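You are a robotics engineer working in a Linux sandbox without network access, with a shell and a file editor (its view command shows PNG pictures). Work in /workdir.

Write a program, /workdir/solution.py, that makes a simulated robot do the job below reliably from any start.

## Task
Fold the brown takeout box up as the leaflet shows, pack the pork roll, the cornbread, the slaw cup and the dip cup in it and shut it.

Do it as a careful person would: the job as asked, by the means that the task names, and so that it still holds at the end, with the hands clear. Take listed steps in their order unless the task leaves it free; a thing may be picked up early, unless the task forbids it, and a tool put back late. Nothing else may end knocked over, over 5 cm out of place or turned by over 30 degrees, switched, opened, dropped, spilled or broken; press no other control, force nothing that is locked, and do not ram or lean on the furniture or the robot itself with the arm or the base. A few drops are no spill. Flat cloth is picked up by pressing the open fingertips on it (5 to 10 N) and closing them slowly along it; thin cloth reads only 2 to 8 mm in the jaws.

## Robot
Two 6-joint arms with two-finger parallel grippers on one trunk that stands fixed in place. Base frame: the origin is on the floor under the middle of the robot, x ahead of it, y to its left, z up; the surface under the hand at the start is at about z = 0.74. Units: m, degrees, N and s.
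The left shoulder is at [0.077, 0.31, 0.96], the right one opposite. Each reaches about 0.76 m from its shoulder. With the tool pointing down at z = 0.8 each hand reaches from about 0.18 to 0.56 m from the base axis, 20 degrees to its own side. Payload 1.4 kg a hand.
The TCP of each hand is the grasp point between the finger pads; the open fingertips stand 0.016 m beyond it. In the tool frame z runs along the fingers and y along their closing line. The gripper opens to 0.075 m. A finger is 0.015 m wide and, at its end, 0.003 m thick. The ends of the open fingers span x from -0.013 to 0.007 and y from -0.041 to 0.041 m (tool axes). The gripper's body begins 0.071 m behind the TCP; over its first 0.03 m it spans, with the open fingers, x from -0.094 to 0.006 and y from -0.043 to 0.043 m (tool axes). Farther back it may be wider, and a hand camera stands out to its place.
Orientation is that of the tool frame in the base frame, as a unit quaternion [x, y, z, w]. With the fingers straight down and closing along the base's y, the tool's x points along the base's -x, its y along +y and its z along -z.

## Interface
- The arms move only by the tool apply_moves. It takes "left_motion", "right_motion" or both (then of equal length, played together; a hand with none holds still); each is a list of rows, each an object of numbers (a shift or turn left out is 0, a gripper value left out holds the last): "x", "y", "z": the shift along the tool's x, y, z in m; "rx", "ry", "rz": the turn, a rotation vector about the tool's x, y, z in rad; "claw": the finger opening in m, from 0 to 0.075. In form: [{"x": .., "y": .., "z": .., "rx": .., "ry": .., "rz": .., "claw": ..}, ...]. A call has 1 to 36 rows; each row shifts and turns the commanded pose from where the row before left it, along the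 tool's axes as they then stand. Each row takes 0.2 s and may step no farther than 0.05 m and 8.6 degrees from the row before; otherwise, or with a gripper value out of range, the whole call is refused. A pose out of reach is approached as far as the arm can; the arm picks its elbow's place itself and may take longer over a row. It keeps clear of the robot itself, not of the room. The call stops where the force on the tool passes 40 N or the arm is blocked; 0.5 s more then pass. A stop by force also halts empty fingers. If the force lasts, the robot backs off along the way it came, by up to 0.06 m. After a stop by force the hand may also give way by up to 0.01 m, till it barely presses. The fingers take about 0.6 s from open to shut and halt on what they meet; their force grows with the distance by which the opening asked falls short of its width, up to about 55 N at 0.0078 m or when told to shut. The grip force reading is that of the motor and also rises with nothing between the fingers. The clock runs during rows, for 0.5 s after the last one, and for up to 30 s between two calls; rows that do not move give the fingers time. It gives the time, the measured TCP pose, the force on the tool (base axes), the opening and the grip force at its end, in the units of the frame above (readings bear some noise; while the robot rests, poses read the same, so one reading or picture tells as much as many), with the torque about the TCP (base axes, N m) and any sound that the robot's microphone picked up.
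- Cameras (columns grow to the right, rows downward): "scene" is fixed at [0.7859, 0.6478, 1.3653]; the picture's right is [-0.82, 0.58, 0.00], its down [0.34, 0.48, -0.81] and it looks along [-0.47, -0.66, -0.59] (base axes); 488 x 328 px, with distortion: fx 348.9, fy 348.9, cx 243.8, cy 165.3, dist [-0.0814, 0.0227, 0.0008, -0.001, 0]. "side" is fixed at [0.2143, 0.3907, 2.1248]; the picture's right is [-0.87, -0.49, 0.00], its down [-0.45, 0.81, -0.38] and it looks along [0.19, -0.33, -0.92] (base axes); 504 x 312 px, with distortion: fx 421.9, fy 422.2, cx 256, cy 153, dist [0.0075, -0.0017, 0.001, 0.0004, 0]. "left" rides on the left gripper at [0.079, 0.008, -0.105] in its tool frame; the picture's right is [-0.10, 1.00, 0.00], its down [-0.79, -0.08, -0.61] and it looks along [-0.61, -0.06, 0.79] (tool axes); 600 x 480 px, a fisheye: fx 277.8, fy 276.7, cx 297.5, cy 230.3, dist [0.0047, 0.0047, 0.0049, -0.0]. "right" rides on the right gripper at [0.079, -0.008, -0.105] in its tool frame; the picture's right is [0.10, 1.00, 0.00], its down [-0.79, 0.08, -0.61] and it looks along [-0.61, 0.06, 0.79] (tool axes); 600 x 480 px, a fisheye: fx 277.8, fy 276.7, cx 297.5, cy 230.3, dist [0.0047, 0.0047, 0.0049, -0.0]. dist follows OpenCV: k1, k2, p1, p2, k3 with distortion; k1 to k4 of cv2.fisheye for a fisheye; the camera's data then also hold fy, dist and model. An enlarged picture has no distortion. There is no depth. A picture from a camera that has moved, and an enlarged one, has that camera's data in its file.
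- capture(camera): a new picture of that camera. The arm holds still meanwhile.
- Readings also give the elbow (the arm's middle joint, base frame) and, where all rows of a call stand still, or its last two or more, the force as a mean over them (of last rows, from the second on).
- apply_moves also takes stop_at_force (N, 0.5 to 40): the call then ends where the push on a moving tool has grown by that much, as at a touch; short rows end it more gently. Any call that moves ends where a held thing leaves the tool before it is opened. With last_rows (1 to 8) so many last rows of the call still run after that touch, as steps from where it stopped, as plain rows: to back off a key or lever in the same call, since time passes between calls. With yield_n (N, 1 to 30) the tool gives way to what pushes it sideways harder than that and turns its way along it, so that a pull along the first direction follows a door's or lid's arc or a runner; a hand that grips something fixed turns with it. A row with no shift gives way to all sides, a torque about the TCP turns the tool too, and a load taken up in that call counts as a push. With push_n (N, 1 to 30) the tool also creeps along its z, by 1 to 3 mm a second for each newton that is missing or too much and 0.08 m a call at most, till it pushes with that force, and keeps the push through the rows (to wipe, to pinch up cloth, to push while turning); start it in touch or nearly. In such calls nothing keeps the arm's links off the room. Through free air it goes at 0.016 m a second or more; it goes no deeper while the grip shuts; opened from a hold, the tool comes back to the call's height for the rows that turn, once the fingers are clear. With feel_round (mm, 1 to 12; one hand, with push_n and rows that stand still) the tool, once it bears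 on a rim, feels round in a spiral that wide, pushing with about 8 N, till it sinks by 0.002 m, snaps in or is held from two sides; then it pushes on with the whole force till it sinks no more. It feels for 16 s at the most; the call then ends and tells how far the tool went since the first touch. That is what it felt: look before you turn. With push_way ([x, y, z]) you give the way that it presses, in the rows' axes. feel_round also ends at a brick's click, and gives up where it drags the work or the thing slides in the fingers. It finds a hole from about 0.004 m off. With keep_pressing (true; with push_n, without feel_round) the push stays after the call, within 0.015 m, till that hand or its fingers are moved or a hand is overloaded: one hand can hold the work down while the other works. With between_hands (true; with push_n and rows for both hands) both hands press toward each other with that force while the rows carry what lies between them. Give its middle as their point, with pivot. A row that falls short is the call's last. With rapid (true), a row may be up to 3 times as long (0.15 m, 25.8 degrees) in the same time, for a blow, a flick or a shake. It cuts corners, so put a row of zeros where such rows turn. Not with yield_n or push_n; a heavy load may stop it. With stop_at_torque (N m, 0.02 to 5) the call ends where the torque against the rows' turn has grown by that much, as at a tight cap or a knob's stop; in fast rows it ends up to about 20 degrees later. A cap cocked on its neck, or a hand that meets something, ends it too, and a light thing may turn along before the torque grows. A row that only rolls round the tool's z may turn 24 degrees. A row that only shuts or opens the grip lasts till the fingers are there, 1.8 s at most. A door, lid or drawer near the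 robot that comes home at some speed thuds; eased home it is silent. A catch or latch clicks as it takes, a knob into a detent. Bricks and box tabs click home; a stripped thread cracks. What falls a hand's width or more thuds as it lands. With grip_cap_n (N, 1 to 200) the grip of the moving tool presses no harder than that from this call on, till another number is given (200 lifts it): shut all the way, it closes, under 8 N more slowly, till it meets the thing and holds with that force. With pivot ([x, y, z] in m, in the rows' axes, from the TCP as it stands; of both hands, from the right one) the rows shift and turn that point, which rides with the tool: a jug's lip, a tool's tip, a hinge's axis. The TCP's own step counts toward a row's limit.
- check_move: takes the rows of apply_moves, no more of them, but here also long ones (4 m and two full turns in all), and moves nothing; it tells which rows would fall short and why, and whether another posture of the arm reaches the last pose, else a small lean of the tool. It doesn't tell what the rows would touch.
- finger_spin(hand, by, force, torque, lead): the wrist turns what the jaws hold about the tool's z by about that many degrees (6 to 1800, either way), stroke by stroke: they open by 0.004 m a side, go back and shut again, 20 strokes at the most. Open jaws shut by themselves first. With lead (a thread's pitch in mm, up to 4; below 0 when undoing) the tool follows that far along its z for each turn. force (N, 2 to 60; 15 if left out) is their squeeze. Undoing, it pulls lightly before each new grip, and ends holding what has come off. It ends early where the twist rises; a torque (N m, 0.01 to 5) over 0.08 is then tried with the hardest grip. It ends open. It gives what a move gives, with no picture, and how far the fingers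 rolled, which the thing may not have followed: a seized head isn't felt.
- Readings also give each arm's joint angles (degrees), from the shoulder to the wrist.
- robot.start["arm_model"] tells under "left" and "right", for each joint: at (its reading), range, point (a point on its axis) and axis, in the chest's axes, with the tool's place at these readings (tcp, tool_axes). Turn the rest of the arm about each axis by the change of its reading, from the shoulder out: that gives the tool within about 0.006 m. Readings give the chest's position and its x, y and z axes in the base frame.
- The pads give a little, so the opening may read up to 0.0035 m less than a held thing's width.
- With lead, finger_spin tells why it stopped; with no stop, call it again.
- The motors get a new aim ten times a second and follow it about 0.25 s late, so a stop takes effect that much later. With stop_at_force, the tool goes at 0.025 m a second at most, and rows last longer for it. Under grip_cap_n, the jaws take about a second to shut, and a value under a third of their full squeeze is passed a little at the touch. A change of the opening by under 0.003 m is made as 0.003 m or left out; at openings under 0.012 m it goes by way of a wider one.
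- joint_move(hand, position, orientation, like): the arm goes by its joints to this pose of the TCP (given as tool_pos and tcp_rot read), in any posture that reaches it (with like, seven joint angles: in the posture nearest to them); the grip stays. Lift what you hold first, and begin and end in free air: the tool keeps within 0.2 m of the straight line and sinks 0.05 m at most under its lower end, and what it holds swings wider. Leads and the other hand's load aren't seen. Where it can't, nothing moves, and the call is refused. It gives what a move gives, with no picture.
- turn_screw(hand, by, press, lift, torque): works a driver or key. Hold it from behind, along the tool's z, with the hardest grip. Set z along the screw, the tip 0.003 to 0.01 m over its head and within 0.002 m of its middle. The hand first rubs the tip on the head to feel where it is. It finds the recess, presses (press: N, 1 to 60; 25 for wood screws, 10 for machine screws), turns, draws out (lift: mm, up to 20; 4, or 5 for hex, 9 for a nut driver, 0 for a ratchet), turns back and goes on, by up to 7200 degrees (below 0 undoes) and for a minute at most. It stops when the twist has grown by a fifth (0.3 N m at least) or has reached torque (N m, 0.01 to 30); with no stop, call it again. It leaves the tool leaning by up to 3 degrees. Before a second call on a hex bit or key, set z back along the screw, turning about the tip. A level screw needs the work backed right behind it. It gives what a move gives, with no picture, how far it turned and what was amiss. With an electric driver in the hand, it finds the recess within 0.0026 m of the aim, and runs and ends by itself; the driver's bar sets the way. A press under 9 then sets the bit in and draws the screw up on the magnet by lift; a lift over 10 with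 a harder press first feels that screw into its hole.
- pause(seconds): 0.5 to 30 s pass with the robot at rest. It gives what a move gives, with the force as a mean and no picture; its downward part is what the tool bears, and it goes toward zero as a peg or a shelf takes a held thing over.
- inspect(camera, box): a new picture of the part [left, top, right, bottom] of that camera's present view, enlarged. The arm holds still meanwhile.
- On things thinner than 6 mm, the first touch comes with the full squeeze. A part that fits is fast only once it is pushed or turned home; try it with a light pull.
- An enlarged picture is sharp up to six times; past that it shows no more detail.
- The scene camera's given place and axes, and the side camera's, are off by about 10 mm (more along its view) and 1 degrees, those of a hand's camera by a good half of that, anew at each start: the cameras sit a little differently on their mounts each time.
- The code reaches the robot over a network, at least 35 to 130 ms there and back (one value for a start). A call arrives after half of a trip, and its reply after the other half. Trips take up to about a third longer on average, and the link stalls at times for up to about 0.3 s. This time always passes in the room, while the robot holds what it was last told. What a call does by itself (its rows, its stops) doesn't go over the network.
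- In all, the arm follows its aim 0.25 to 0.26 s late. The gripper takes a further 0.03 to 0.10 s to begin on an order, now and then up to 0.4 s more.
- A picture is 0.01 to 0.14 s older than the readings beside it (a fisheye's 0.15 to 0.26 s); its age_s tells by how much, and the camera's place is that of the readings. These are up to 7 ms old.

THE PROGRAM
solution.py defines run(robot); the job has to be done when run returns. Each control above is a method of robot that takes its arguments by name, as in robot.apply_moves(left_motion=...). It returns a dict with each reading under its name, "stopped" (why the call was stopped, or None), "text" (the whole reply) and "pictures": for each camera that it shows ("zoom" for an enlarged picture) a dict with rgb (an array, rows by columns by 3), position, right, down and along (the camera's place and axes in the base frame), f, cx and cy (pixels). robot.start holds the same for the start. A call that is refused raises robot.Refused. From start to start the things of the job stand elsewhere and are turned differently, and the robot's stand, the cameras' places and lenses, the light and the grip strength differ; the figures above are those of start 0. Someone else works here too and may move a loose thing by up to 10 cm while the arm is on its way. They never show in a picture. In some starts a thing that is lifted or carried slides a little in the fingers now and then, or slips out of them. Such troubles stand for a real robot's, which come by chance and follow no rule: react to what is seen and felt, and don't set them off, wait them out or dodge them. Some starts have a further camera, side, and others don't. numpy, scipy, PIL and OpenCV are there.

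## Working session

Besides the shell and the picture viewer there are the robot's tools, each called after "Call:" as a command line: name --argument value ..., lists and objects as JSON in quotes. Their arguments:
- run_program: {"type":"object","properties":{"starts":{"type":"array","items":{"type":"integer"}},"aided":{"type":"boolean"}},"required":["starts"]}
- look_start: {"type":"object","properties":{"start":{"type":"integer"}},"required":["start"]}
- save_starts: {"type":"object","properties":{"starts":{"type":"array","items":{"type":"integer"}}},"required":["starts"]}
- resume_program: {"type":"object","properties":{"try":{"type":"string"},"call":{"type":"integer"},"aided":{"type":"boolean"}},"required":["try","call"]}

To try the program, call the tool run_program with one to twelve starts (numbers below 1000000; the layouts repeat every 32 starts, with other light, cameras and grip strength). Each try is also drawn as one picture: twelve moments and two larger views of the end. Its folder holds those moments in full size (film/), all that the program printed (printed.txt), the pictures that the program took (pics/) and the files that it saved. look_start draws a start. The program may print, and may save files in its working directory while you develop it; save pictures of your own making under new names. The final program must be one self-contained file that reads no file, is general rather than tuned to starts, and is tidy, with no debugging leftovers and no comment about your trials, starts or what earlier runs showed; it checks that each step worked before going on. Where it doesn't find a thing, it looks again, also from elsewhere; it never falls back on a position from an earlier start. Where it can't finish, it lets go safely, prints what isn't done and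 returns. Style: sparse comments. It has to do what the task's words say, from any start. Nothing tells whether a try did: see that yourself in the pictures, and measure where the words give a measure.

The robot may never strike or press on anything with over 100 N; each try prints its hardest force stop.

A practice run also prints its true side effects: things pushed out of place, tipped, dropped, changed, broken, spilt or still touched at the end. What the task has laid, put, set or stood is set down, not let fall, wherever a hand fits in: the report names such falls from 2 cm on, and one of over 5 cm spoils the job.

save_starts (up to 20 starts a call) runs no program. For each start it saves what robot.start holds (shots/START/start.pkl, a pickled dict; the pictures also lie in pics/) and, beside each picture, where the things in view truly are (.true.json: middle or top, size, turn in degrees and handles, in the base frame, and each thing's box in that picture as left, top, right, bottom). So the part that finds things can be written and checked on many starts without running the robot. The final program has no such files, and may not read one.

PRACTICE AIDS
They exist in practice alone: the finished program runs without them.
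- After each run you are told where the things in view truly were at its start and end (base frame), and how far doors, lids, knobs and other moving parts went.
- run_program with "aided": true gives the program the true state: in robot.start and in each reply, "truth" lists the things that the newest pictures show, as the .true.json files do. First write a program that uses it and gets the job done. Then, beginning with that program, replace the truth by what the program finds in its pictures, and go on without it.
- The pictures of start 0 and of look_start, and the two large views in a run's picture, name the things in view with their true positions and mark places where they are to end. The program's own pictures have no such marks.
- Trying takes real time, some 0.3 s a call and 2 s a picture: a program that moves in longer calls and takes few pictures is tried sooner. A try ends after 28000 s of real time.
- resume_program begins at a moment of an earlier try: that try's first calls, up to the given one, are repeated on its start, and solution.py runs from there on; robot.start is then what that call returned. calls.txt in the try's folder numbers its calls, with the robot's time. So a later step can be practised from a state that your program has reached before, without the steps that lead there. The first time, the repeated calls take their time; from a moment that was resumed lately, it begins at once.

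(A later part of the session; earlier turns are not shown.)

```bash
cd /workdir; ls; wc -l dev/*.py; cat mk.sh res.sh last.sh
```

```text
blank.png
dev
geo.py
last.sh
lay.py
log.txt
m.png
m2.png
mk.sh
mont.py
obs.pkl
ov.py
pics
res.sh
runs
shots
solution.py
start0
t.py
t2.py
tools
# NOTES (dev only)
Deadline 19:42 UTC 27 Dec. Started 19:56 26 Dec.
  340 dev/act.py
  173 dev/act_old.py
  236 dev/cal.py
   25 dev/cam.py
  153 dev/core.py
   48 dev/dbg.py
  166 dev/do.py
   79 dev/front.py
   16 dev/lib0.py
   75 dev/lib1.py
  152 dev/model.py
  211 dev/plan.py
   73 dev/vis.py
   19 dev/x1.py
 1766 total
#!/bin/bash
cat dev/core.py dev/model.py dev/dbg.py dev/vis.py dev/cal.py dev/plan.py dev/do.py - > solution.py
#!/bin/bash
D=$(./last.sh); echo $D last call: $(tail -1 $D/calls.txt | cut -c1-30); sed 's/  */ /g' $D/log.txt; python3 mont.py m.png ${1:-4} ${2:-0.7} $(ls $D/pics/*.png | grep -v /000 | tail -n +${3:-2})
#!/bin/bash
ls -d runs/* | sort -V | tail -${1:-1}
```

```bash
cd /workdir; cat dev/core.py dev/model.py
```

```text
import time

import cv2
import numpy as np
from scipy.optimize import least_squares
from scipy.spatial.transform import Rotation as Rot

TABLE = 0.74
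CARD = 0.003
UP = np.array([0.0, 0.0, 1.0])
ZERO = np.zeros(3)
TIP = np.array([0.0, 0.0, 0.016])
WRIST = np.array([0.0447, 0.0, 0.182])
UPPER, FORE, HAND = 0.264, 0.2522, 0.074
GAINS = np.array([80.0, 80, 80, 10, 10, 10])
LIMITS = np.array([[-148, -88, 2, -88, -88, -118], [173, 118, 175, 88, 88, 118]])
SIDE = {'left': 1, 'right': -1}


def vec(*v):
    return np.array(v, float)


def norm(v):
    return np.linalg.norm(v, axis=-1)


def unit(v):
    v = np.asarray(v, float)
    return v / np.maximum(norm(v), 1e-12)[..., None]


def expm(v):
    return cv2.Rodrigues(np.asarray(v, float))[0]


def logm(R):
    return Rot.from_matrix(R).as_rotvec()


def sind(a):
    return np.sin(np.radians(a))


def cosd(a):
    return np.cos(np.radians(a))


def about(k, a):
    R = np.zeros(np.shape(a) + (3, 3))
    i, j = (k + 1) % 3, (k + 2) % 3
    R[..., k, k] = 1
    R[..., i, i] = R[..., j, j] = cosd(a)
    R[..., j, i] = sind(a)
    R[..., i, j] = -R[..., j, i]
    return R


def rx(a):
    return about(0, a)


def ry(a):
    return about(1, a)


def rz(a):
    return about(2, a)


def hor(az):
    return rz(az)[..., 0]


def lean(az, tilt):
    """Direction that is tilted from straight down toward the azimuth."""
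    return (rz(az) @ ry(180 - np.asarray(tilt)))[..., 2]


def frame(z, x):
    """Tool axes from the fingers' direction and the camera's side."""
    z = unit(z)
    y = unit(np.cross(z, x))
    return np.stack([np.cross(y, z), y, z + 0 * y], -1)


def azimuth(v):
    return np.degrees(np.arctan2(v[..., 1], v[..., 0]))


def wrap(a):
    return (a + 180) % 360 - 180


def shoulder(name):
    return vec(0.06, 0.3 * SIDE[name], 0.96)


def ik(name, tip, R):
    """Joint angles for fingertip poses, and the reach left over."""
    w = tip - R @ WRIST - shoulder(name)
    a = azimuth(w)
    L = rz(-a) @ R
    yaw = np.degrees(np.arcsin(np.clip(L[..., 1, 2], -1, 1)))
    pitch = np.degrees(np.arctan2(L[..., 0, 2], L[..., 2, 2])) % 360
    r = norm(w[..., :2]) - 0.02 - HAND * sind(pitch)
    h = w[..., 2] - HAND * cosd(pitch)
    d = np.hypot(r, h)
    el = np.arccos(np.clip((d * d - UPPER ** 2 - FORE ** 2) / (2 * UPPER * FORE), -1, 1))
    sh = np.degrees(np.arctan2(r, h) - np.arctan2(FORE * np.sin(el), UPPER + FORE * np.cos(el)))
    el = np.degrees(el) + 13.76
    roll = azimuth((rx(yaw) @ ry(-pitch) @ L)[..., 0])
    return np.stack([a, sh, el, pitch - sh - el, yaw, roll], -1), UPPER + FORE - d


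def links(name, q):
    """Shoulder, elbow, wrist joints and fingertip, and the tool's axes."""
    a, sh, el, bend, yaw, roll = np.moveaxis(q, -1, 0)
    A = rz(a)
    pts = [shoulder(name) + A[..., 0] * 0.02]
    for length, angle in ((UPPER, sh), (FORE, sh + el - 13.76), (HAND, sh + el + bend)):
        pts.append(pts[-1] + (A @ ry(angle))[..., 2] * length)
    R = A @ ry(sh + el + bend) @ rx(-yaw) @ rz(roll)
    return pts + [pts[-1] + R @ WRIST], R


def fk(name, q):
    pts, R = links(name, q)
    return pts[-1], R


def jacobian(name, q):
    """Fingertip shift and turn for each joint's turn."""
    pts, R = links(name, q)
    A = rz(q[..., 0])
    axes = [A[..., 2], A[..., 1], A[..., 1], A[..., 1], -(A @ ry(q[..., 1:4].sum(-1)))[..., 0], R[..., 2]]
    points = [shoulder(name), *pts[:4], pts[3]]
    return np.stack([np.concatenate([np.cross(a, pts[4] - p), a], -1) for a, p in zip(axes, points)], -1)


def loaded(name, q, force):
    """The angles that the soft joints must be asked for to push with this force."""
    return q + np.degrees(force @ jacobian(name, q)[..., :3, :] / GAINS)


def slack(q):
    return np.minimum(q - LIMITS[0], LIMITS[1] - q).min(-1)


def leeway(name, tip, R):
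    """Degrees to the nearest joint limit, with the reach counted alike."""
    q, reach = ik(name, tip, R)
    return np.minimum(slack(q), reach * 600)


def mirrored(points):
    return [(-x, y) for x, y in points[::-1]]


def both_halves(points):
    return points + mirrored(points)


def make_panels():
    """Parent, hinge point, way out from the hinge and outline of each panel on the flat blank."""
    ear = [(104.8, 88.3), (152.5, 88.3), (152.5, 128), (142.3, 147.7), (104.8, 147.7)]
    wing = [(97, 150.7), (106, 152.4), (115, 158.7), (124, 169), (133, 182.7), (141.5, 200.4), (141.5, 293), (97, 310)]
    side = [(101.6, -88.8), (154.4, -88.8), (154.4, 88.8), (101.6, 88.8)]
    table = {
        'base': (None, (0, 0), (0, 1), both_halves([(101.6, -91.5), (101.6, 91.8)])),
        'front': ('base', (0, -91.5), (0, -1), both_halves([(102.6, -144.6), (102.6, -91.5)])),
        'top': ('front', (0, -144.6), (0, -1), both_halves([(99, -151.3), (99, -144.6)])),
        'inner': ('top', (0, -151.3), (0, -1), both_halves([(95.9, -202), (98.7, -151.3)])),
        'back': ('base', (0, 91.8), (0, 1), both_halves([(101.1, 91.8), (101.1, 144.7)])),
        'lid': ('back', (0, 144.7), (0, 1), both_halves([(97.2, 144.7), (97.2, 317.6)])),
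        'flap': ('lid', (0, 317.6), (0, 1), both_halves([(91.5, 317.6), (80, 362)])),
    }
    for name, s, turn in (('near', 1, list), ('far', -1, mirrored)):
        table[name] = 'base', (s * 101.6, 0), (s, 0), turn(side)
        table[name + ' back ear'] = name, (s * 128.6, 88.3), (0, 1), turn(ear)
        table[name + ' front ear'] = name, (s * 128.6, -88.3), (0, -1), turn([(x, -y) for x, y in ear[::-1]])
        table[name + ' wing'] = 'lid', (s * 97, 230), (s, 0), turn(wing)
    return {name: (parent, vec(*hinge, 0) / 1000, vec(*out, 0), np.c_[outline, np.zeros(len(outline))] / 1000)
            for name, (parent, hinge, out, outline) in table.items()}


PANELS = make_panels()


class Box:
    def __init__(self, x, y, yaw, angles=None):
        self.set(x, y, yaw)
        self.angles = dict.fromkeys(PANELS, 0.0) | (angles or {})

    def set(self, x, y, yaw):
        self.c, self.yaw, self.R = vec(x, y, TABLE), yaw, rz(yaw)

    def w(self, *p):
        return self.c + self.R @ np.array(p, float).ravel()

    def b(self, p):
        return (p - self.c) @ self.R

    def bent(self, angles):
        return Box(*self.c[:2], self.yaw, self.angles | angles)

    def place(self, name):
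        """Turn and shift that carry the panel from the flat blank to where it is."""
        parent, hinge, out, _ = PANELS[name]
        if parent is None:
            return self.R, self.c + UP * CARD / 2
        R, t = self.place(parent)
        turned = R @ expm(np.cross(out, UP) * np.radians(self.angles[name]))
        return turned, t + (R - turned) @ hinge

    def hinge(self, name):
        """Middle of the hinge, and the panel's axes: out from the hinge, along it, off the inner face."""
        R, t = self.place(name)
        _, hinge, out, _ = PANELS[name]
        return t + R @ hinge, R @ np.stack([out, np.cross(UP, out), UP], 1)

    def slab(self, name):
        R, t = self.place(name)
        outline = PANELS[name][3]
        low, high = outline.min(0), outline.max(0)
        return t + R @ (low + high) / 2, R, (high - low + UP * CARD) / 2

    def slabs(self, skip=()):
        """The panels that stand up from the table."""
        slabs = [self.slab(name) for name in PANELS if name not in skip]
        return [s for s in slabs if s[0][2] > TABLE + CARD]


def span(name):
    _, hinge, out, outline = PANELS[name]
    return ((outline - hinge) @ out).max()


def hand_balls(width):
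    """Balls that fill the hand, in the tool's axes from the fingertip; the tips come first."""
    balls = []
    for depth, count in ((2, 2), (8, 3), (15, 3), (23, 4), (32, 4), (43, 4), (55, 4), (68, 4)):
        r = max(1.5, np.interp(depth, (0, 28, 68), (2, 6.5, 23.5)) / 2)
        for x in np.linspace(6 - r, -7 - 0.93 * depth + r, count):
            balls += [(x, s * (width * 500 + r), -depth, r) for s in (1, -1)]
    balls += [(x, y, -88, 15) for x in (-8, -32, -56, -82) for y in (-30, 0, 30)]
    balls += [(-45, 0, -125, 32), (-45, 0, -165, 30), (-82, 0, -116, 17), (85, 0, -132, 20)] + [(x, 0, -134, 8) for x in (5, 25, 45)]
    return np.array(balls) / 1000


WRIST_BALLS = np.array([(-70, 0, 78, 33), (-70, 0, 55, 31), (-25, 0, 66, 32), (-3, 0, 10, 47)]) / 1000
FOREARM_BALLS = np.array([(0, 0, -42, 40), (0, 0, -100, 35), (0, 0, -150, 38), (0, 0, -195, 48), (10, 0, -240, 70)]) / 1000


FINGERS = 56


def body(name, q, width=0.0):
    pts, R = links(name, q)
    swing, slope = rz(q[..., 0]), q[..., 1] + q[..., 2]
    parts = (pts[4], R, hand_balls(width)), (pts[2], swing @ ry(slope + q[..., 3]), WRIST_BALLS), (pts[2], swing @ ry(slope), FOREARM_BALLS)
    centres = [p[..., None, :] + balls[:, :3] @ np.swapaxes(axes, -1, -2) for p, axes, balls in parts]
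    return np.concatenate(centres, -2).astype(np.float32), np.concatenate([balls[:, 3] for _, _, balls in parts]).astype(np.float32)


def coarse(centres, radii):
    keep = (radii > 0.0075) | (np.arange(len(radii)) < 2)
    return centres[..., keep, :], radii[keep]


def cloud(name, q, width=0.0):
    """All the room that the arm takes at these joint angles, as one set of balls."""
    centres, radii = coarse(*body(name, np.reshape(q, (-1, 6)), width))
    return centres.reshape(-1, 3), np.tile(radii, len(centres))


def slab_gap(centres, radii, slabs):
    flat = centres.reshape(-1, 3).T
    gap = np.ones(flat.shape[1], np.float32)
    for middle, R, half in slabs:
        d = np.abs(np.float32(R.T) @ flat - np.float32(middle @ R)[:, None]) - np.float32(half)[:, None]
        gap = np.minimum(gap, np.sqrt((np.maximum(d, 0) ** 2).sum(0)) + np.minimum(d.max(0), 0))
    return (gap.reshape(centres.shape[:-1]) - radii).min(-1)


def ball_gap(centres, radii, others, other_radii):
    flat = centres.reshape(-1, 3)
    square = (others ** 2).sum(1)[:, None] - 2 * others @ flat.T + (flat ** 2).sum(1)
    gap = (np.sqrt(np.maximum(square, 0)) - other_radii[:, None]).min(0)
    return (gap.reshape(centres.shape[:-1]) - radii).min(-1)


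def jut(R, way, width=0.0):
    """How far the chisel-shaped tips stand out that way from the point between them."""
    d = way @ R
    return np.maximum(0.006 * d[..., 0], -0.007 * d[..., 0]) + (width / 2 + 0.002) * np.abs(d[..., 1])


def lowest(R, width=0.0):
    return jut(R, -UP, width)


TRUNK = [(vec(*middle), np.eye(3), vec(*half)) for middle, half in (
    ((0.03, 0, 0.826), (0.134, 0.435, 0.035)), ((0, 0, 0.9), (0.14, 0.12, 0.06)),
    ((0.06, 0.3, 0.94), (0.055, 0.05, 0.1)), ((0.06, -0.3, 0.94), (0.055, 0.05, 0.1)))]
```

```bash
cd /workdir; cat dev/dbg.py dev/vis.py dev/cal.py
```

```text
import pickle
np.set_printoptions(suppress=True,linewidth=200,precision=1)
LOG=open('log.txt','w')
def log(*a): print(*a,file=LOG,flush=True)
def notes(r): return ' | '.join(l for l in r['text'].split('\n') if not l.startswith(('t:','left_','right_','left joints','right joints','chest','stops so far')))[:260]
SHORT={'back wall':'bw','right back ear':'rbe','right side':'rs','left back ear':'lbe','lid':'lid','left side':'ls','right lid wing':'rw','front wall':'fw','left lid wing':'lw','right front ear':'rfe','wall top':'top','inner wall':'iw','left front ear':'lfe','lid flap':'flap'}
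def truth(r):
    o={}
    for t in r.get('truth',[]):
        if t['name']=='brown takeout box': o['box']=t
        elif 'now' in t: o[SHORT[t['name'][18:]]]=t['now']
    return o
def tstr(r):
    o=truth(r); b=o.pop('box',None)
    return (f"[{b['centre'][0]*1000:.0f} {b['centre'][1]*1000:.0f} {b['centre'][2]*1000:.0f} {b['yaw']:.0f} t{b['tilt']}] " if b else '')+' '.join(f'{k}={v:.0f}' for k,v in sorted(o.items()) if abs(v)>0.6)
def save_state(arms,box,name,extra=None):
    pickle.dump(dict(arms={a.name:{k:v for k,v in a.__dict__.items() if k not in('robot','last')} for a in arms},box=(*box.c[:2],box.yaw,box.angles),extra=extra,v=2),open(name+'.pkl','wb'))
def load_state(robot,f):
    d=pickle.load(open(f,'rb')); arms=[]
    for n in ('left','right'):
        a=Arm.__new__(Arm); a.__dict__.update(d['arms'][n]); a.robot=robot; a.last=robot.start; a.__dict__.setdefault('bias',np.zeros(6)); a.__dict__.setdefault('goal',a.aim); arms.append(a)
        if 'v' not in d: a.cal[18]-=0.0055
    load_state.extra=d['extra']
    return arms[0],arms[1],Box(*d['box'])
def show(tag,a,B):
    rec(a); p,R=a.true(a.raw); W=a.push
    f=lambda v,k=1,d=0:'('+' '.join(f'{x*k:.{d}f}' for x in v)+')'
    log(tag,'tip',f(B.b(p),1000,1),'err',f((p-a.goal[0])@B.R,1000),f(np.degrees(logm(R@a.goal[1].T))@B.R),'push',f(W@B.R,1,1),'|F|',round(np.linalg.norm(a.force)),'w',round(a.width*1000,1),a.last.get(a.name+'_finger_force'),tstr(a.last))
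REC=[]
def rec(a):
    r=a.last; n=a.name
    REC.append((n,a.cmd,a.raw,r[n+'_wrist_force'],r[n+'_wrist_torque'],r.get(n+'_joint angles')))
    pickle.dump(REC,open('rec.pkl','wb'))

LONG={'bw':'back','rbe':'near back ear','rs':'near','lbe':'far back ear','lid':'lid','ls':'far','rw':'near wing','fw':'front','lw':'far wing','rfe':'near front ear','top':'top','iw':'inner','lfe':'far front ear','flap':'flap'}
class Track:
    def __init__(s,robot,B,off): s.robot,s.B,s.off=robot,B,np.array(off)
    def take(s,r):
        t=truth(r); b=t.pop('box',None)
        if b: s.B.set(b['centre'][0]+s.off[0],b['centre'][1]+s.off[1],b['yaw']+s.off[2])
        s.B.angles.update({LONG[k]:v for k,v in t.items()}); return tstr(r)
    def look(s,cam='side'):
        r=s.robot.capture(camera=cam); log('LOOK',s.take(r))
def st(tag,p,a):
    c,Q=a.true(a.raw); w=a.width; s=np.sign(Q[:,1]@p.M[:,0]); d=Q[:,1]*s*(w/2+0.001)
    O=p.foot+p.M@vec(p.behind,0,-0.003); c=c+Q[:,0]*(0.005 if Q[2,0]<0 else -0.006)
    f=lambda v:'(%.1f %.1f %.1f)'%tuple((v-O)@p.M*1000)
    log(tag,'A',f(c-d),'B',f(c+d),'phi %.1f'%np.degrees(np.arcsin(unit(d)[2])),'w %.1f'%(w*1e3),'F',(a.force@p.M).round(0),tstr(a.last))
def project(c,Q):
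    x,y,z=Q[...,0],Q[...,1],Q[...,2]; d=c.get('dist')
    if c.get('model')=='fisheye':
        r=np.hypot(x,y); th=np.arctan2(r,z); t2=th*th
        s=th*(1+t2*(d[0]+t2*(d[1]+t2*(d[2]+t2*d[3]))))/np.maximum(r,1e-9)
        u,v=x*s,y*s
    else:
        z=np.maximum(z,1e-4); u,v=x/z,y/z
        if d is not None:
            r2=np.minimum(u*u+v*v,2); k=1+r2*(d[0]+r2*(d[1]+r2*d[4]))
            u,v=u*k+2*d[2]*u*v+d[3]*(r2+2*u*u), v*k+d[2]*(r2+2*v*v)+2*d[3]*u*v
    return np.stack([c['cx']+c['f']*u, c['cy']+c.get('fy',c['f'])*v],-1)
def campose(c):
    U,_,V=np.linalg.svd(np.array([c['right'],c['down'],c['along']],float).T); return np.array(c['position'],float),U@V
HALF=np.array([(0,-202),(39.6,-202),(41.5,-205),(72.5,-205),(74.4,-202),(95.9,-202),(99,-145.5),(102.6,-145.5),(104.8,-147.7),(142.3,-147.7),(152.5,-128),(152.5,-88.8),(154.4,-88.8),(154.4,88.8),(152.5,88.8),(152.5,128),(142.3,147.7),(104.8,147.7),(97.2,150.7),(106,152.4),(115,158.7),(124,169),(133,182.7),(141.5,200.4),(141.5,293.3),(97.2,310.2),(97.2,317.6),(91.5,317.6),(80,362),(0,362)])/1000
OUTLINE=np.r_[HALF,HALF[-2:0:-1]*[-1,1]]
def outline_points(gap=0.005):
    P,N=[],[]
    for a,b in zip(OUTLINE,np.roll(OUTLINE,-1,0)):
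        l=np.linalg.norm(b-a)
        if l<0.011: continue
        n=max(1,int((l-0.006)/gap)); d=(b-a)/l
        for t in np.linspace(0.004,l-0.004,n) if n>1 else [l/2]:
            P.append([*(a+d*t),0.003]); N.append([d[1],-d[0],0])
    return np.array(P),np.array(N)
def cardness(rgb):
    f=cv2.GaussianBlur(rgb.astype(np.float32),(0,0),0.8)
    return np.sqrt(np.maximum(f[...,0]-0.75*f[...,2],0)+4)
def sample(img,uv):
    s=uv.shape[:-1]; uv=uv.astype(np.float32).reshape(-1,s[-1] if len(s)>1 else 1,2)
    return cv2.remap(img,uv[...,0],uv[...,1],cv2.INTER_LINEAR,borderMode=cv2.BORDER_REPLICATE).reshape(s)
def fit_flat(c,t,R,reach=(30,20,12,8,5,3,3),dbg=None):
    """t,R: camera pose in box frame"""
    P0,N=outline_points(); img=cardness(c['rgb']); H,W=img.shape; R0,t0=R,t
    for w in reach:
        P=P0.copy(); P[((t-P)*N).sum(1)>0,2]=0.0003
        f=lambda t,R,P=P: project(c,(P-t)@R)
        uv=f(t,R); T=project(c,(P+np.cross([0,0,1],N)*1e-3-t)@R)-uv; n=np.c_[T[:,1],-T[:,0]]; n/=np.linalg.norm(n,axis=1)[:,None]
        n*=np.sign(((project(c,(P+N*1e-3-t)@R)-uv)*n).sum(1))[:,None]
        s=np.arange(-w-1.5,w+1.51,0.5); prof=sample(img,uv[:,None]+n[:,None]*s[None,:,None])
        g=prof[:,:-6]-prof[:,6:]; k=np.argmax(g*(1-0.3*np.abs(s[3:-3])/w),1).clip(1,g.shape[1]-2); i=np.arange(len(k))
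        a,b,d=g[i,k-1],g[i,k],g[i,k+1]; off=s[3:-3][k]+0.5*np.clip(0.5*(a-d)/np.minimum(a-2*b+d,-1e-6),-1,1)
        ok=(uv[:,0]>4)&(uv[:,0]<W-5)&(uv[:,1]>4)&(uv[:,1]<H-5)&(b>1.3)
        if c.get('model')=='fisheye': ok&=np.hypot(uv[:,0]-c['cx'],uv[:,1]-c['cy'])<300
        J=np.stack([((f(t+e*1e-4,R)-uv)*n).sum(1)/1e-4 for e in np.eye(3)]+[((f(t,Rot.from_rotvec(e*1e-4).as_matrix()@R)-uv)*n).sum(1)/1e-4 for e in np.eye(3)],1)
        x=np.zeros(6); lam=np.diag([1/0.02**2]*3+[1/0.08**2]*3)*max(1,w*w/4); cur=np.r_[t-t0,Rot.from_matrix(R@R0.T).as_rotvec()]
        for sc in (w,w/2,w/4,w/6,w/6):
            e=off-J@x; wt=ok/(1+(e/max(sc,0.6))**2)**2
            x=np.linalg.solve(J.T@(J*wt[:,None])+lam,J.T@(wt*off)-lam@cur)
        t=t+x[:3]; R=Rot.from_rotvec(x[3:]).as_matrix()@R
    good=ok&(np.abs(e)<1.2)
    if dbg is not None:
        im=c['rgb'].copy()
        for p,g in zip(f(t,R),good): cv2.circle(im,(int(p[0]*8),int(p[1]*8)),8,(0,255,0) if g else (255,0,0),-1,shift=3)
        dbg.append(im)
    return t,R,good.sum(),np.sqrt(np.mean(e[good]**2))
def fingertip(c,guess,up):
    """apex of a dark finger over card, in pixels"""
    k=4; r=26; up=unit(up); side=np.array([-up[1],up[0]])
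    a,b=np.meshgrid(np.arange(-r*k,r*k+1)/k,np.arange(-r*k,r*k+1)/k)
    uv=guess+a[...,None]*side-b[...,None]*up
    red=sample(c['rgb'][...,0].astype(np.float32),uv); card=sample(cardness(c['rgb']),uv)
    lo,hi=np.percentile(red,2),np.percentile(red,60)
    if hi<lo+50: return None
    n,lab,st,_=cv2.connectedComponentsWithStats((red<(lo+hi)/2).astype(np.uint8))
    if n<2: return None
    j=1+np.argmax(st[1:,4]); m=lab==j; top=st[j,1]
    if top<5*k or top>(2*r-10)*k or not m[-1].any(): return None
    xs=np.nonzero(m[top:top+3*k])[1]; x=xs.mean()
    if not 7*k<x<(2*r-7)*k or m[top+8*k].sum()>19*k: return None
    x=int(x); ring=card[top-4*k:top+8*k,x-7*k:x+7*k][~cv2.dilate(m.astype(np.uint8),np.ones((4*k+1,4*k+1)))[top-4*k:top+8*k,x-7*k:x+7*k].astype(bool)]
    if ring.min()<0.8*np.median(ring) or np.median(ring)<4.5: return None
    return guess+(xs.mean()/k-r)*side-(top/k-r)*up
CAL_SIGMA = np.array([1, 1.5, 2, 4, 3, 3] + [0.012] * 3 + [0.008] * 3 + [0.008, 0.008, 0.012] + [0.02] * 3 + [0.002, 0.001, 0.002] + [1.5, 1.5, 3, 3])


FRICTION = vec(0.28, 0.62, 0.46, 0.35, 0.35, 0.43)


class Arm:
    point = np.zeros(3)
    going = np.zeros(6)

    def __init__(self, robot, name):
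        self.robot, self.name = robot, name
        self.cal = np.zeros(len(CAL_SIGMA))
        self.read(robot.start)
        self.cmd = self.raw
        self.claw = self.width
        p, R = campose(robot.start['pictures'][name])
        self.mount = self.raw[1].T @ (p - self.raw[0]), self.raw[1].T @ R
        self.views, self.tips = [], []
        self.bias, self.goal = np.zeros(6), self.raw

    def read(self, r):
        n = self.name
        if n + '_tool_pos' in r:
            R = Rot.from_quat(r[n + '_tcp_rot']).as_matrix()
            self.raw = np.array(r[n + '_tool_pos']) + R @ TIP, R
            self.force = np.array(r[n + '_wrist_force'])
            self.width = r[n + '_gripper_width']
            self.last = r

    def offsets(self, q, cal):
        pts, R = links(self.name, q)
        mass = pts[4] - R @ vec(0.04, 0, 0.13)
        out = hor(q[0])
        arm = [(mass - p) @ out for p in pts[:3]] + [(mass - pts[3]) @ np.cross(UP, out)]
        return cal[:6] + np.r_[0, cal[21:25] * arm / 0.3, 0]

    def from_joints(self, q, cal):
        p, R = fk(self.name, q + self.offsets(q, cal))
        B, s = expm(cal[9:12]), shoulder(self.name)
        return s + B @ (p + R @ cal[18:21] - s) + cal[6:9], B @ R

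    def true(self, pose):
        p, R = self.from_joints(ik(self.name, *pose)[0], self.cal)
        return p + R @ self.point, R

    def reading(self, tip, R):
        cal = self.cal
        B, s = expm(cal[9:12]), shoulder(self.name)
        tip, R = tip - R @ self.point, B.T @ R
        q = ik(self.name, s + B.T @ (tip - cal[6:9] - s) - R @ cal[18:21], R)[0]
        return fk(self.name, q - self.offsets(q - cal[:6], cal))

    def lens(self, cal):
        p, R = self.mount
        return p + R @ cal[12:15] - cal[18:21], R @ expm(cal[15:18])

    def joints_of(self, pic):
        p, R = campose(pic)
        R = R @ self.mount[1].T
        return ik(self.name, p - R @ self.mount[0], R)[0]

    def camera(self, q, cal=None):
        cal = self.cal if cal is None else cal
        p, R = self.from_joints(q, cal)
        cp, cR = self.lens(cal)
        return p + R @ cp, R @ cR

    def tip_pixel(self, pic, y, cal, back=0.0):
        cp, cR = self.lens(cal)
        return project(pic, (vec(0.0055, y, -back) - cp) @ cR)

    @property
    def pos(self):
        return self.true(self.raw)[0]

    @property
    def aim(self):
        return self.true(self.cmd)

    @property
    def push(self):
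        """Force that the soft joints put on the fingertip."""
        q = ik(self.name, *self.raw)[0]
        lag = wrap(ik(self.name, *self.cmd)[0] - q) - self.bias
        weight = vec(1, 1, 1, 4, 4, 4)
        J = jacobian(self.name, q)
        J = J[:3].T + np.cross(J[3:].T, self.raw[1] @ self.point)
        return np.linalg.lstsq(J * weight[:, None], GAINS * np.radians(lag) * weight, rcond=None)[0]

    def joints(self, tip, R):
        return ik(self.name, *self.reading(np.asarray(tip, float), R))[0]

    def target(self, tip, R, force=(0, 0, 0), torque=(0, 0, 0), going=0):
        q = self.joints(tip, R)
        return fk(self.name, q + self.bias + going * FRICTION + np.degrees(jacobian(self.name, q).T @ np.r_[force, torque + np.cross(R @ self.point, force)] / GAINS))

    def rows(self, way, step, turn, counts=None):
        """Rows through waypoints (tip, axes[, force, torque, claw, least rows]); None keeps the last."""
        rows, self.counts = [], []
        p, R = self.cmd
        q, going = self.joints(*self.goal), self.going
        for k, point in enumerate(way):
            tip, axes, force, torque, claw, least = tuple(point) + (None, None, ZERO, ZERO, None, 1)[len(point):]
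            q, before = self.joints(tip, axes), q
            going = np.clip(going + wrap(q - before) / 0.25, -1, 1)
            p1, R1 = self.target(tip, axes, force, torque, going)
            p0, R0, rv = p, R, logm(R.T @ R1)
            shift = norm(p1 - R1 @ TIP - p0 + R0 @ TIP)
            n = max(least, int(np.ceil(max(shift / step, np.degrees(norm(rv)) / turn))))
            n = n if counts is None else counts[k]
            self.counts.append(n)
            for i in range(1, n + 1):
                pn, Rn = p0 + (p1 - p0) * i / n, R0 @ expm(rv * i / n)
                d = R.T @ (pn - Rn @ TIP - p + R @ TIP)
                rows.append(dict(zip(('x', 'y', 'z', 'rx', 'ry', 'rz'), map(float, np.r_[d, rv / n]))))
                p, R = pn, Rn
            if claw is not None:
                rows[-n]['claw'] = self.claw = float(claw)
        self.next_going = going
        return rows, (p, R)

    def send(self, rows, **kw):
        self.short = False
        for i in range(0, len(rows), 36):
            r = self.robot.apply_moves(**{self.name + '_motion': rows[i:i + 36]}, **kw)
            self.read(r)
            if notes(r): log('NOTE', self.name, notes(r))
            self.short = bool(r['stopped']) or 'out of reach' in r['text']
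            if self.short:
                self.cmd = self.raw
                return False
        return True

    def bearable(self, point):
        """The share of a waypoint's load under which the tool still counts as following."""
        tip, R, force, torque = point[:4]
        lag = norm(self.target(tip, R, force, torque)[0] - self.target(tip, R)[0])
        return min(1.0, 0.09 / max(lag, 1e-6))

    def path(self, way, step=0.03, turn=7.5, claw=None, hold=0, **kw):
        rows, end = self.rows(way, step, turn)
        rows += [{} for _ in range(hold)]
        if claw is not None:
            rows[0]['claw'] = self.claw = float(claw)
        self.goal, self.going = way[-1][:2], self.next_going
        if self.send(rows, **kw):
            self.cmd = end
        return not self.short

    def grip(self, claw, cap=200, hold=2):
        self.claw = float(claw)
        return self.send([{'claw': self.claw}] + [{} for _ in range(hold)], grip_cap_n=cap)

    def go(self, tip, R=None, force=(0, 0, 0), torque=(0, 0, 0), **kw):
        return self.path([(tip, self.goal[1] if R is None else R, force, torque)], **kw)

    def by(self, d, **kw):
        return self.go(self.goal[0] + d, **kw)

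    def settle(self, n=3, tol=0.0015):
        for _ in range(n):
            p, R = self.true(self.raw)
            if np.linalg.norm(self.goal[0] - p) < tol and np.linalg.norm(logm(self.goal[1] @ R.T)) < 0.015:
                break
            error = wrap(self.joints(*self.goal) - ik(self.name, *self.raw)[0])
            back = (error * self.going < 0) & (np.abs(error) > 0.1)
            self.bias = np.clip(self.bias + 0.9 * error * ~back, -2, 2)
            self.going = np.where(back, np.sign(error), self.going)
            self.go(*self.goal)


def together(a, way_a, b, way_b, step=0.03, turn=7.5, **kw):
    """Both hands pass their waypoints at the same moments."""
    pairs = (a, way_a), (b, way_b)
    for arm, way in pairs:
        arm.rows(way, step, turn)
    counts = np.maximum(a.counts, b.counts)
    (rows_a, end_a), (rows_b, end_b) = (arm.rows(way, step, turn, counts) for arm, way in pairs)
    a.goal, b.goal, a.going, b.going = way_a[-1][:2], way_b[-1][:2], a.next_going, b.next_going
    for i in range(0, len(rows_a), 36):
        r = a.robot.apply_moves(**{a.name + '_motion': rows_a[i:i + 36], b.name + '_motion': rows_b[i:i + 36]}, **kw)
        a.read(r)
        b.read(r)
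        if notes(r): log('NOTE', notes(r))
        a.short = b.short = bool(r['stopped']) or 'out of reach' in r['text']
        if a.short:
            a.cmd, b.cmd = a.raw, b.raw
            return False
    a.cmd, b.cmd = end_a, end_b
    return True


def take_view(arm, box, dbg=None):
    pic = arm.robot.capture(camera=arm.name)['pictures'][arm.name]
    q = arm.joints_of(pic)
    p, R = arm.camera(q)
    t, Rc, n, rms = fit_flat(pic, box.b(p), box.R.T @ R, dbg=dbg)
    if n >= 70:
        arm.views.append((q, t, Rc))
    if arm.width > 0.07:
        for y in (arm.width / 2 + 0.0013, -arm.width / 2 - 0.0013):
            g = arm.tip_pixel(pic, y, arm.cal)
            uv = fingertip(pic, g, g - arm.tip_pixel(pic, y, arm.cal, 0.01))
            if uv is not None:
                arm.tips.append((y, uv))
    arm.pic = {k: v for k, v in pic.items() if k != 'rgb'}
    return n


def calibrate(arms, box):
    n = len(CAL_SIGMA)
    start = vec(*box.c[:2], box.yaw)

    def residuals(x):
        b = Box(*(start + x[:3] * [0.02, 0.02, 3]))
        out = [x]
        for i, arm in enumerate(arms):
            cal = x[3 + i * n:3 + (i + 1) * n] * CAL_SIGMA
            tip = -arm.mount[0] @ arm.mount[1]
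            for q, t, Rc in arm.views:
                p, R = arm.camera(q, cal)
                out += [(p + R @ tip - b.w(t + Rc @ tip)) / 0.0008, logm(R @ (b.R @ Rc).T) / 0.004]
            for s in (1, -1):
                seen = [(y, *uv) for y, uv in arm.tips if y * s > 0]
                if seen:
                    y, u, v = np.median(seen, 0)
                    out.append((arm.tip_pixel(arm.pic, y, cal) - [u, v]) / 0.3)
        return np.concatenate(out)

    x = least_squares(residuals, np.r_[0, 0, 0, np.concatenate([a.cal / CAL_SIGMA for a in arms])], max_nfev=6).x
    fit = least_squares(residuals, x, loss='soft_l1', f_scale=2, max_nfev=8)
    box.set(*(start + fit.x[:3] * [0.02, 0.02, 3]))
    for i, arm in enumerate(arms):
        arm.cal = fit.x[3 + i * n:3 + (i + 1) * n] * CAL_SIGMA
    return np.sqrt(np.mean(fit.fun[len(x):] ** 2))
```

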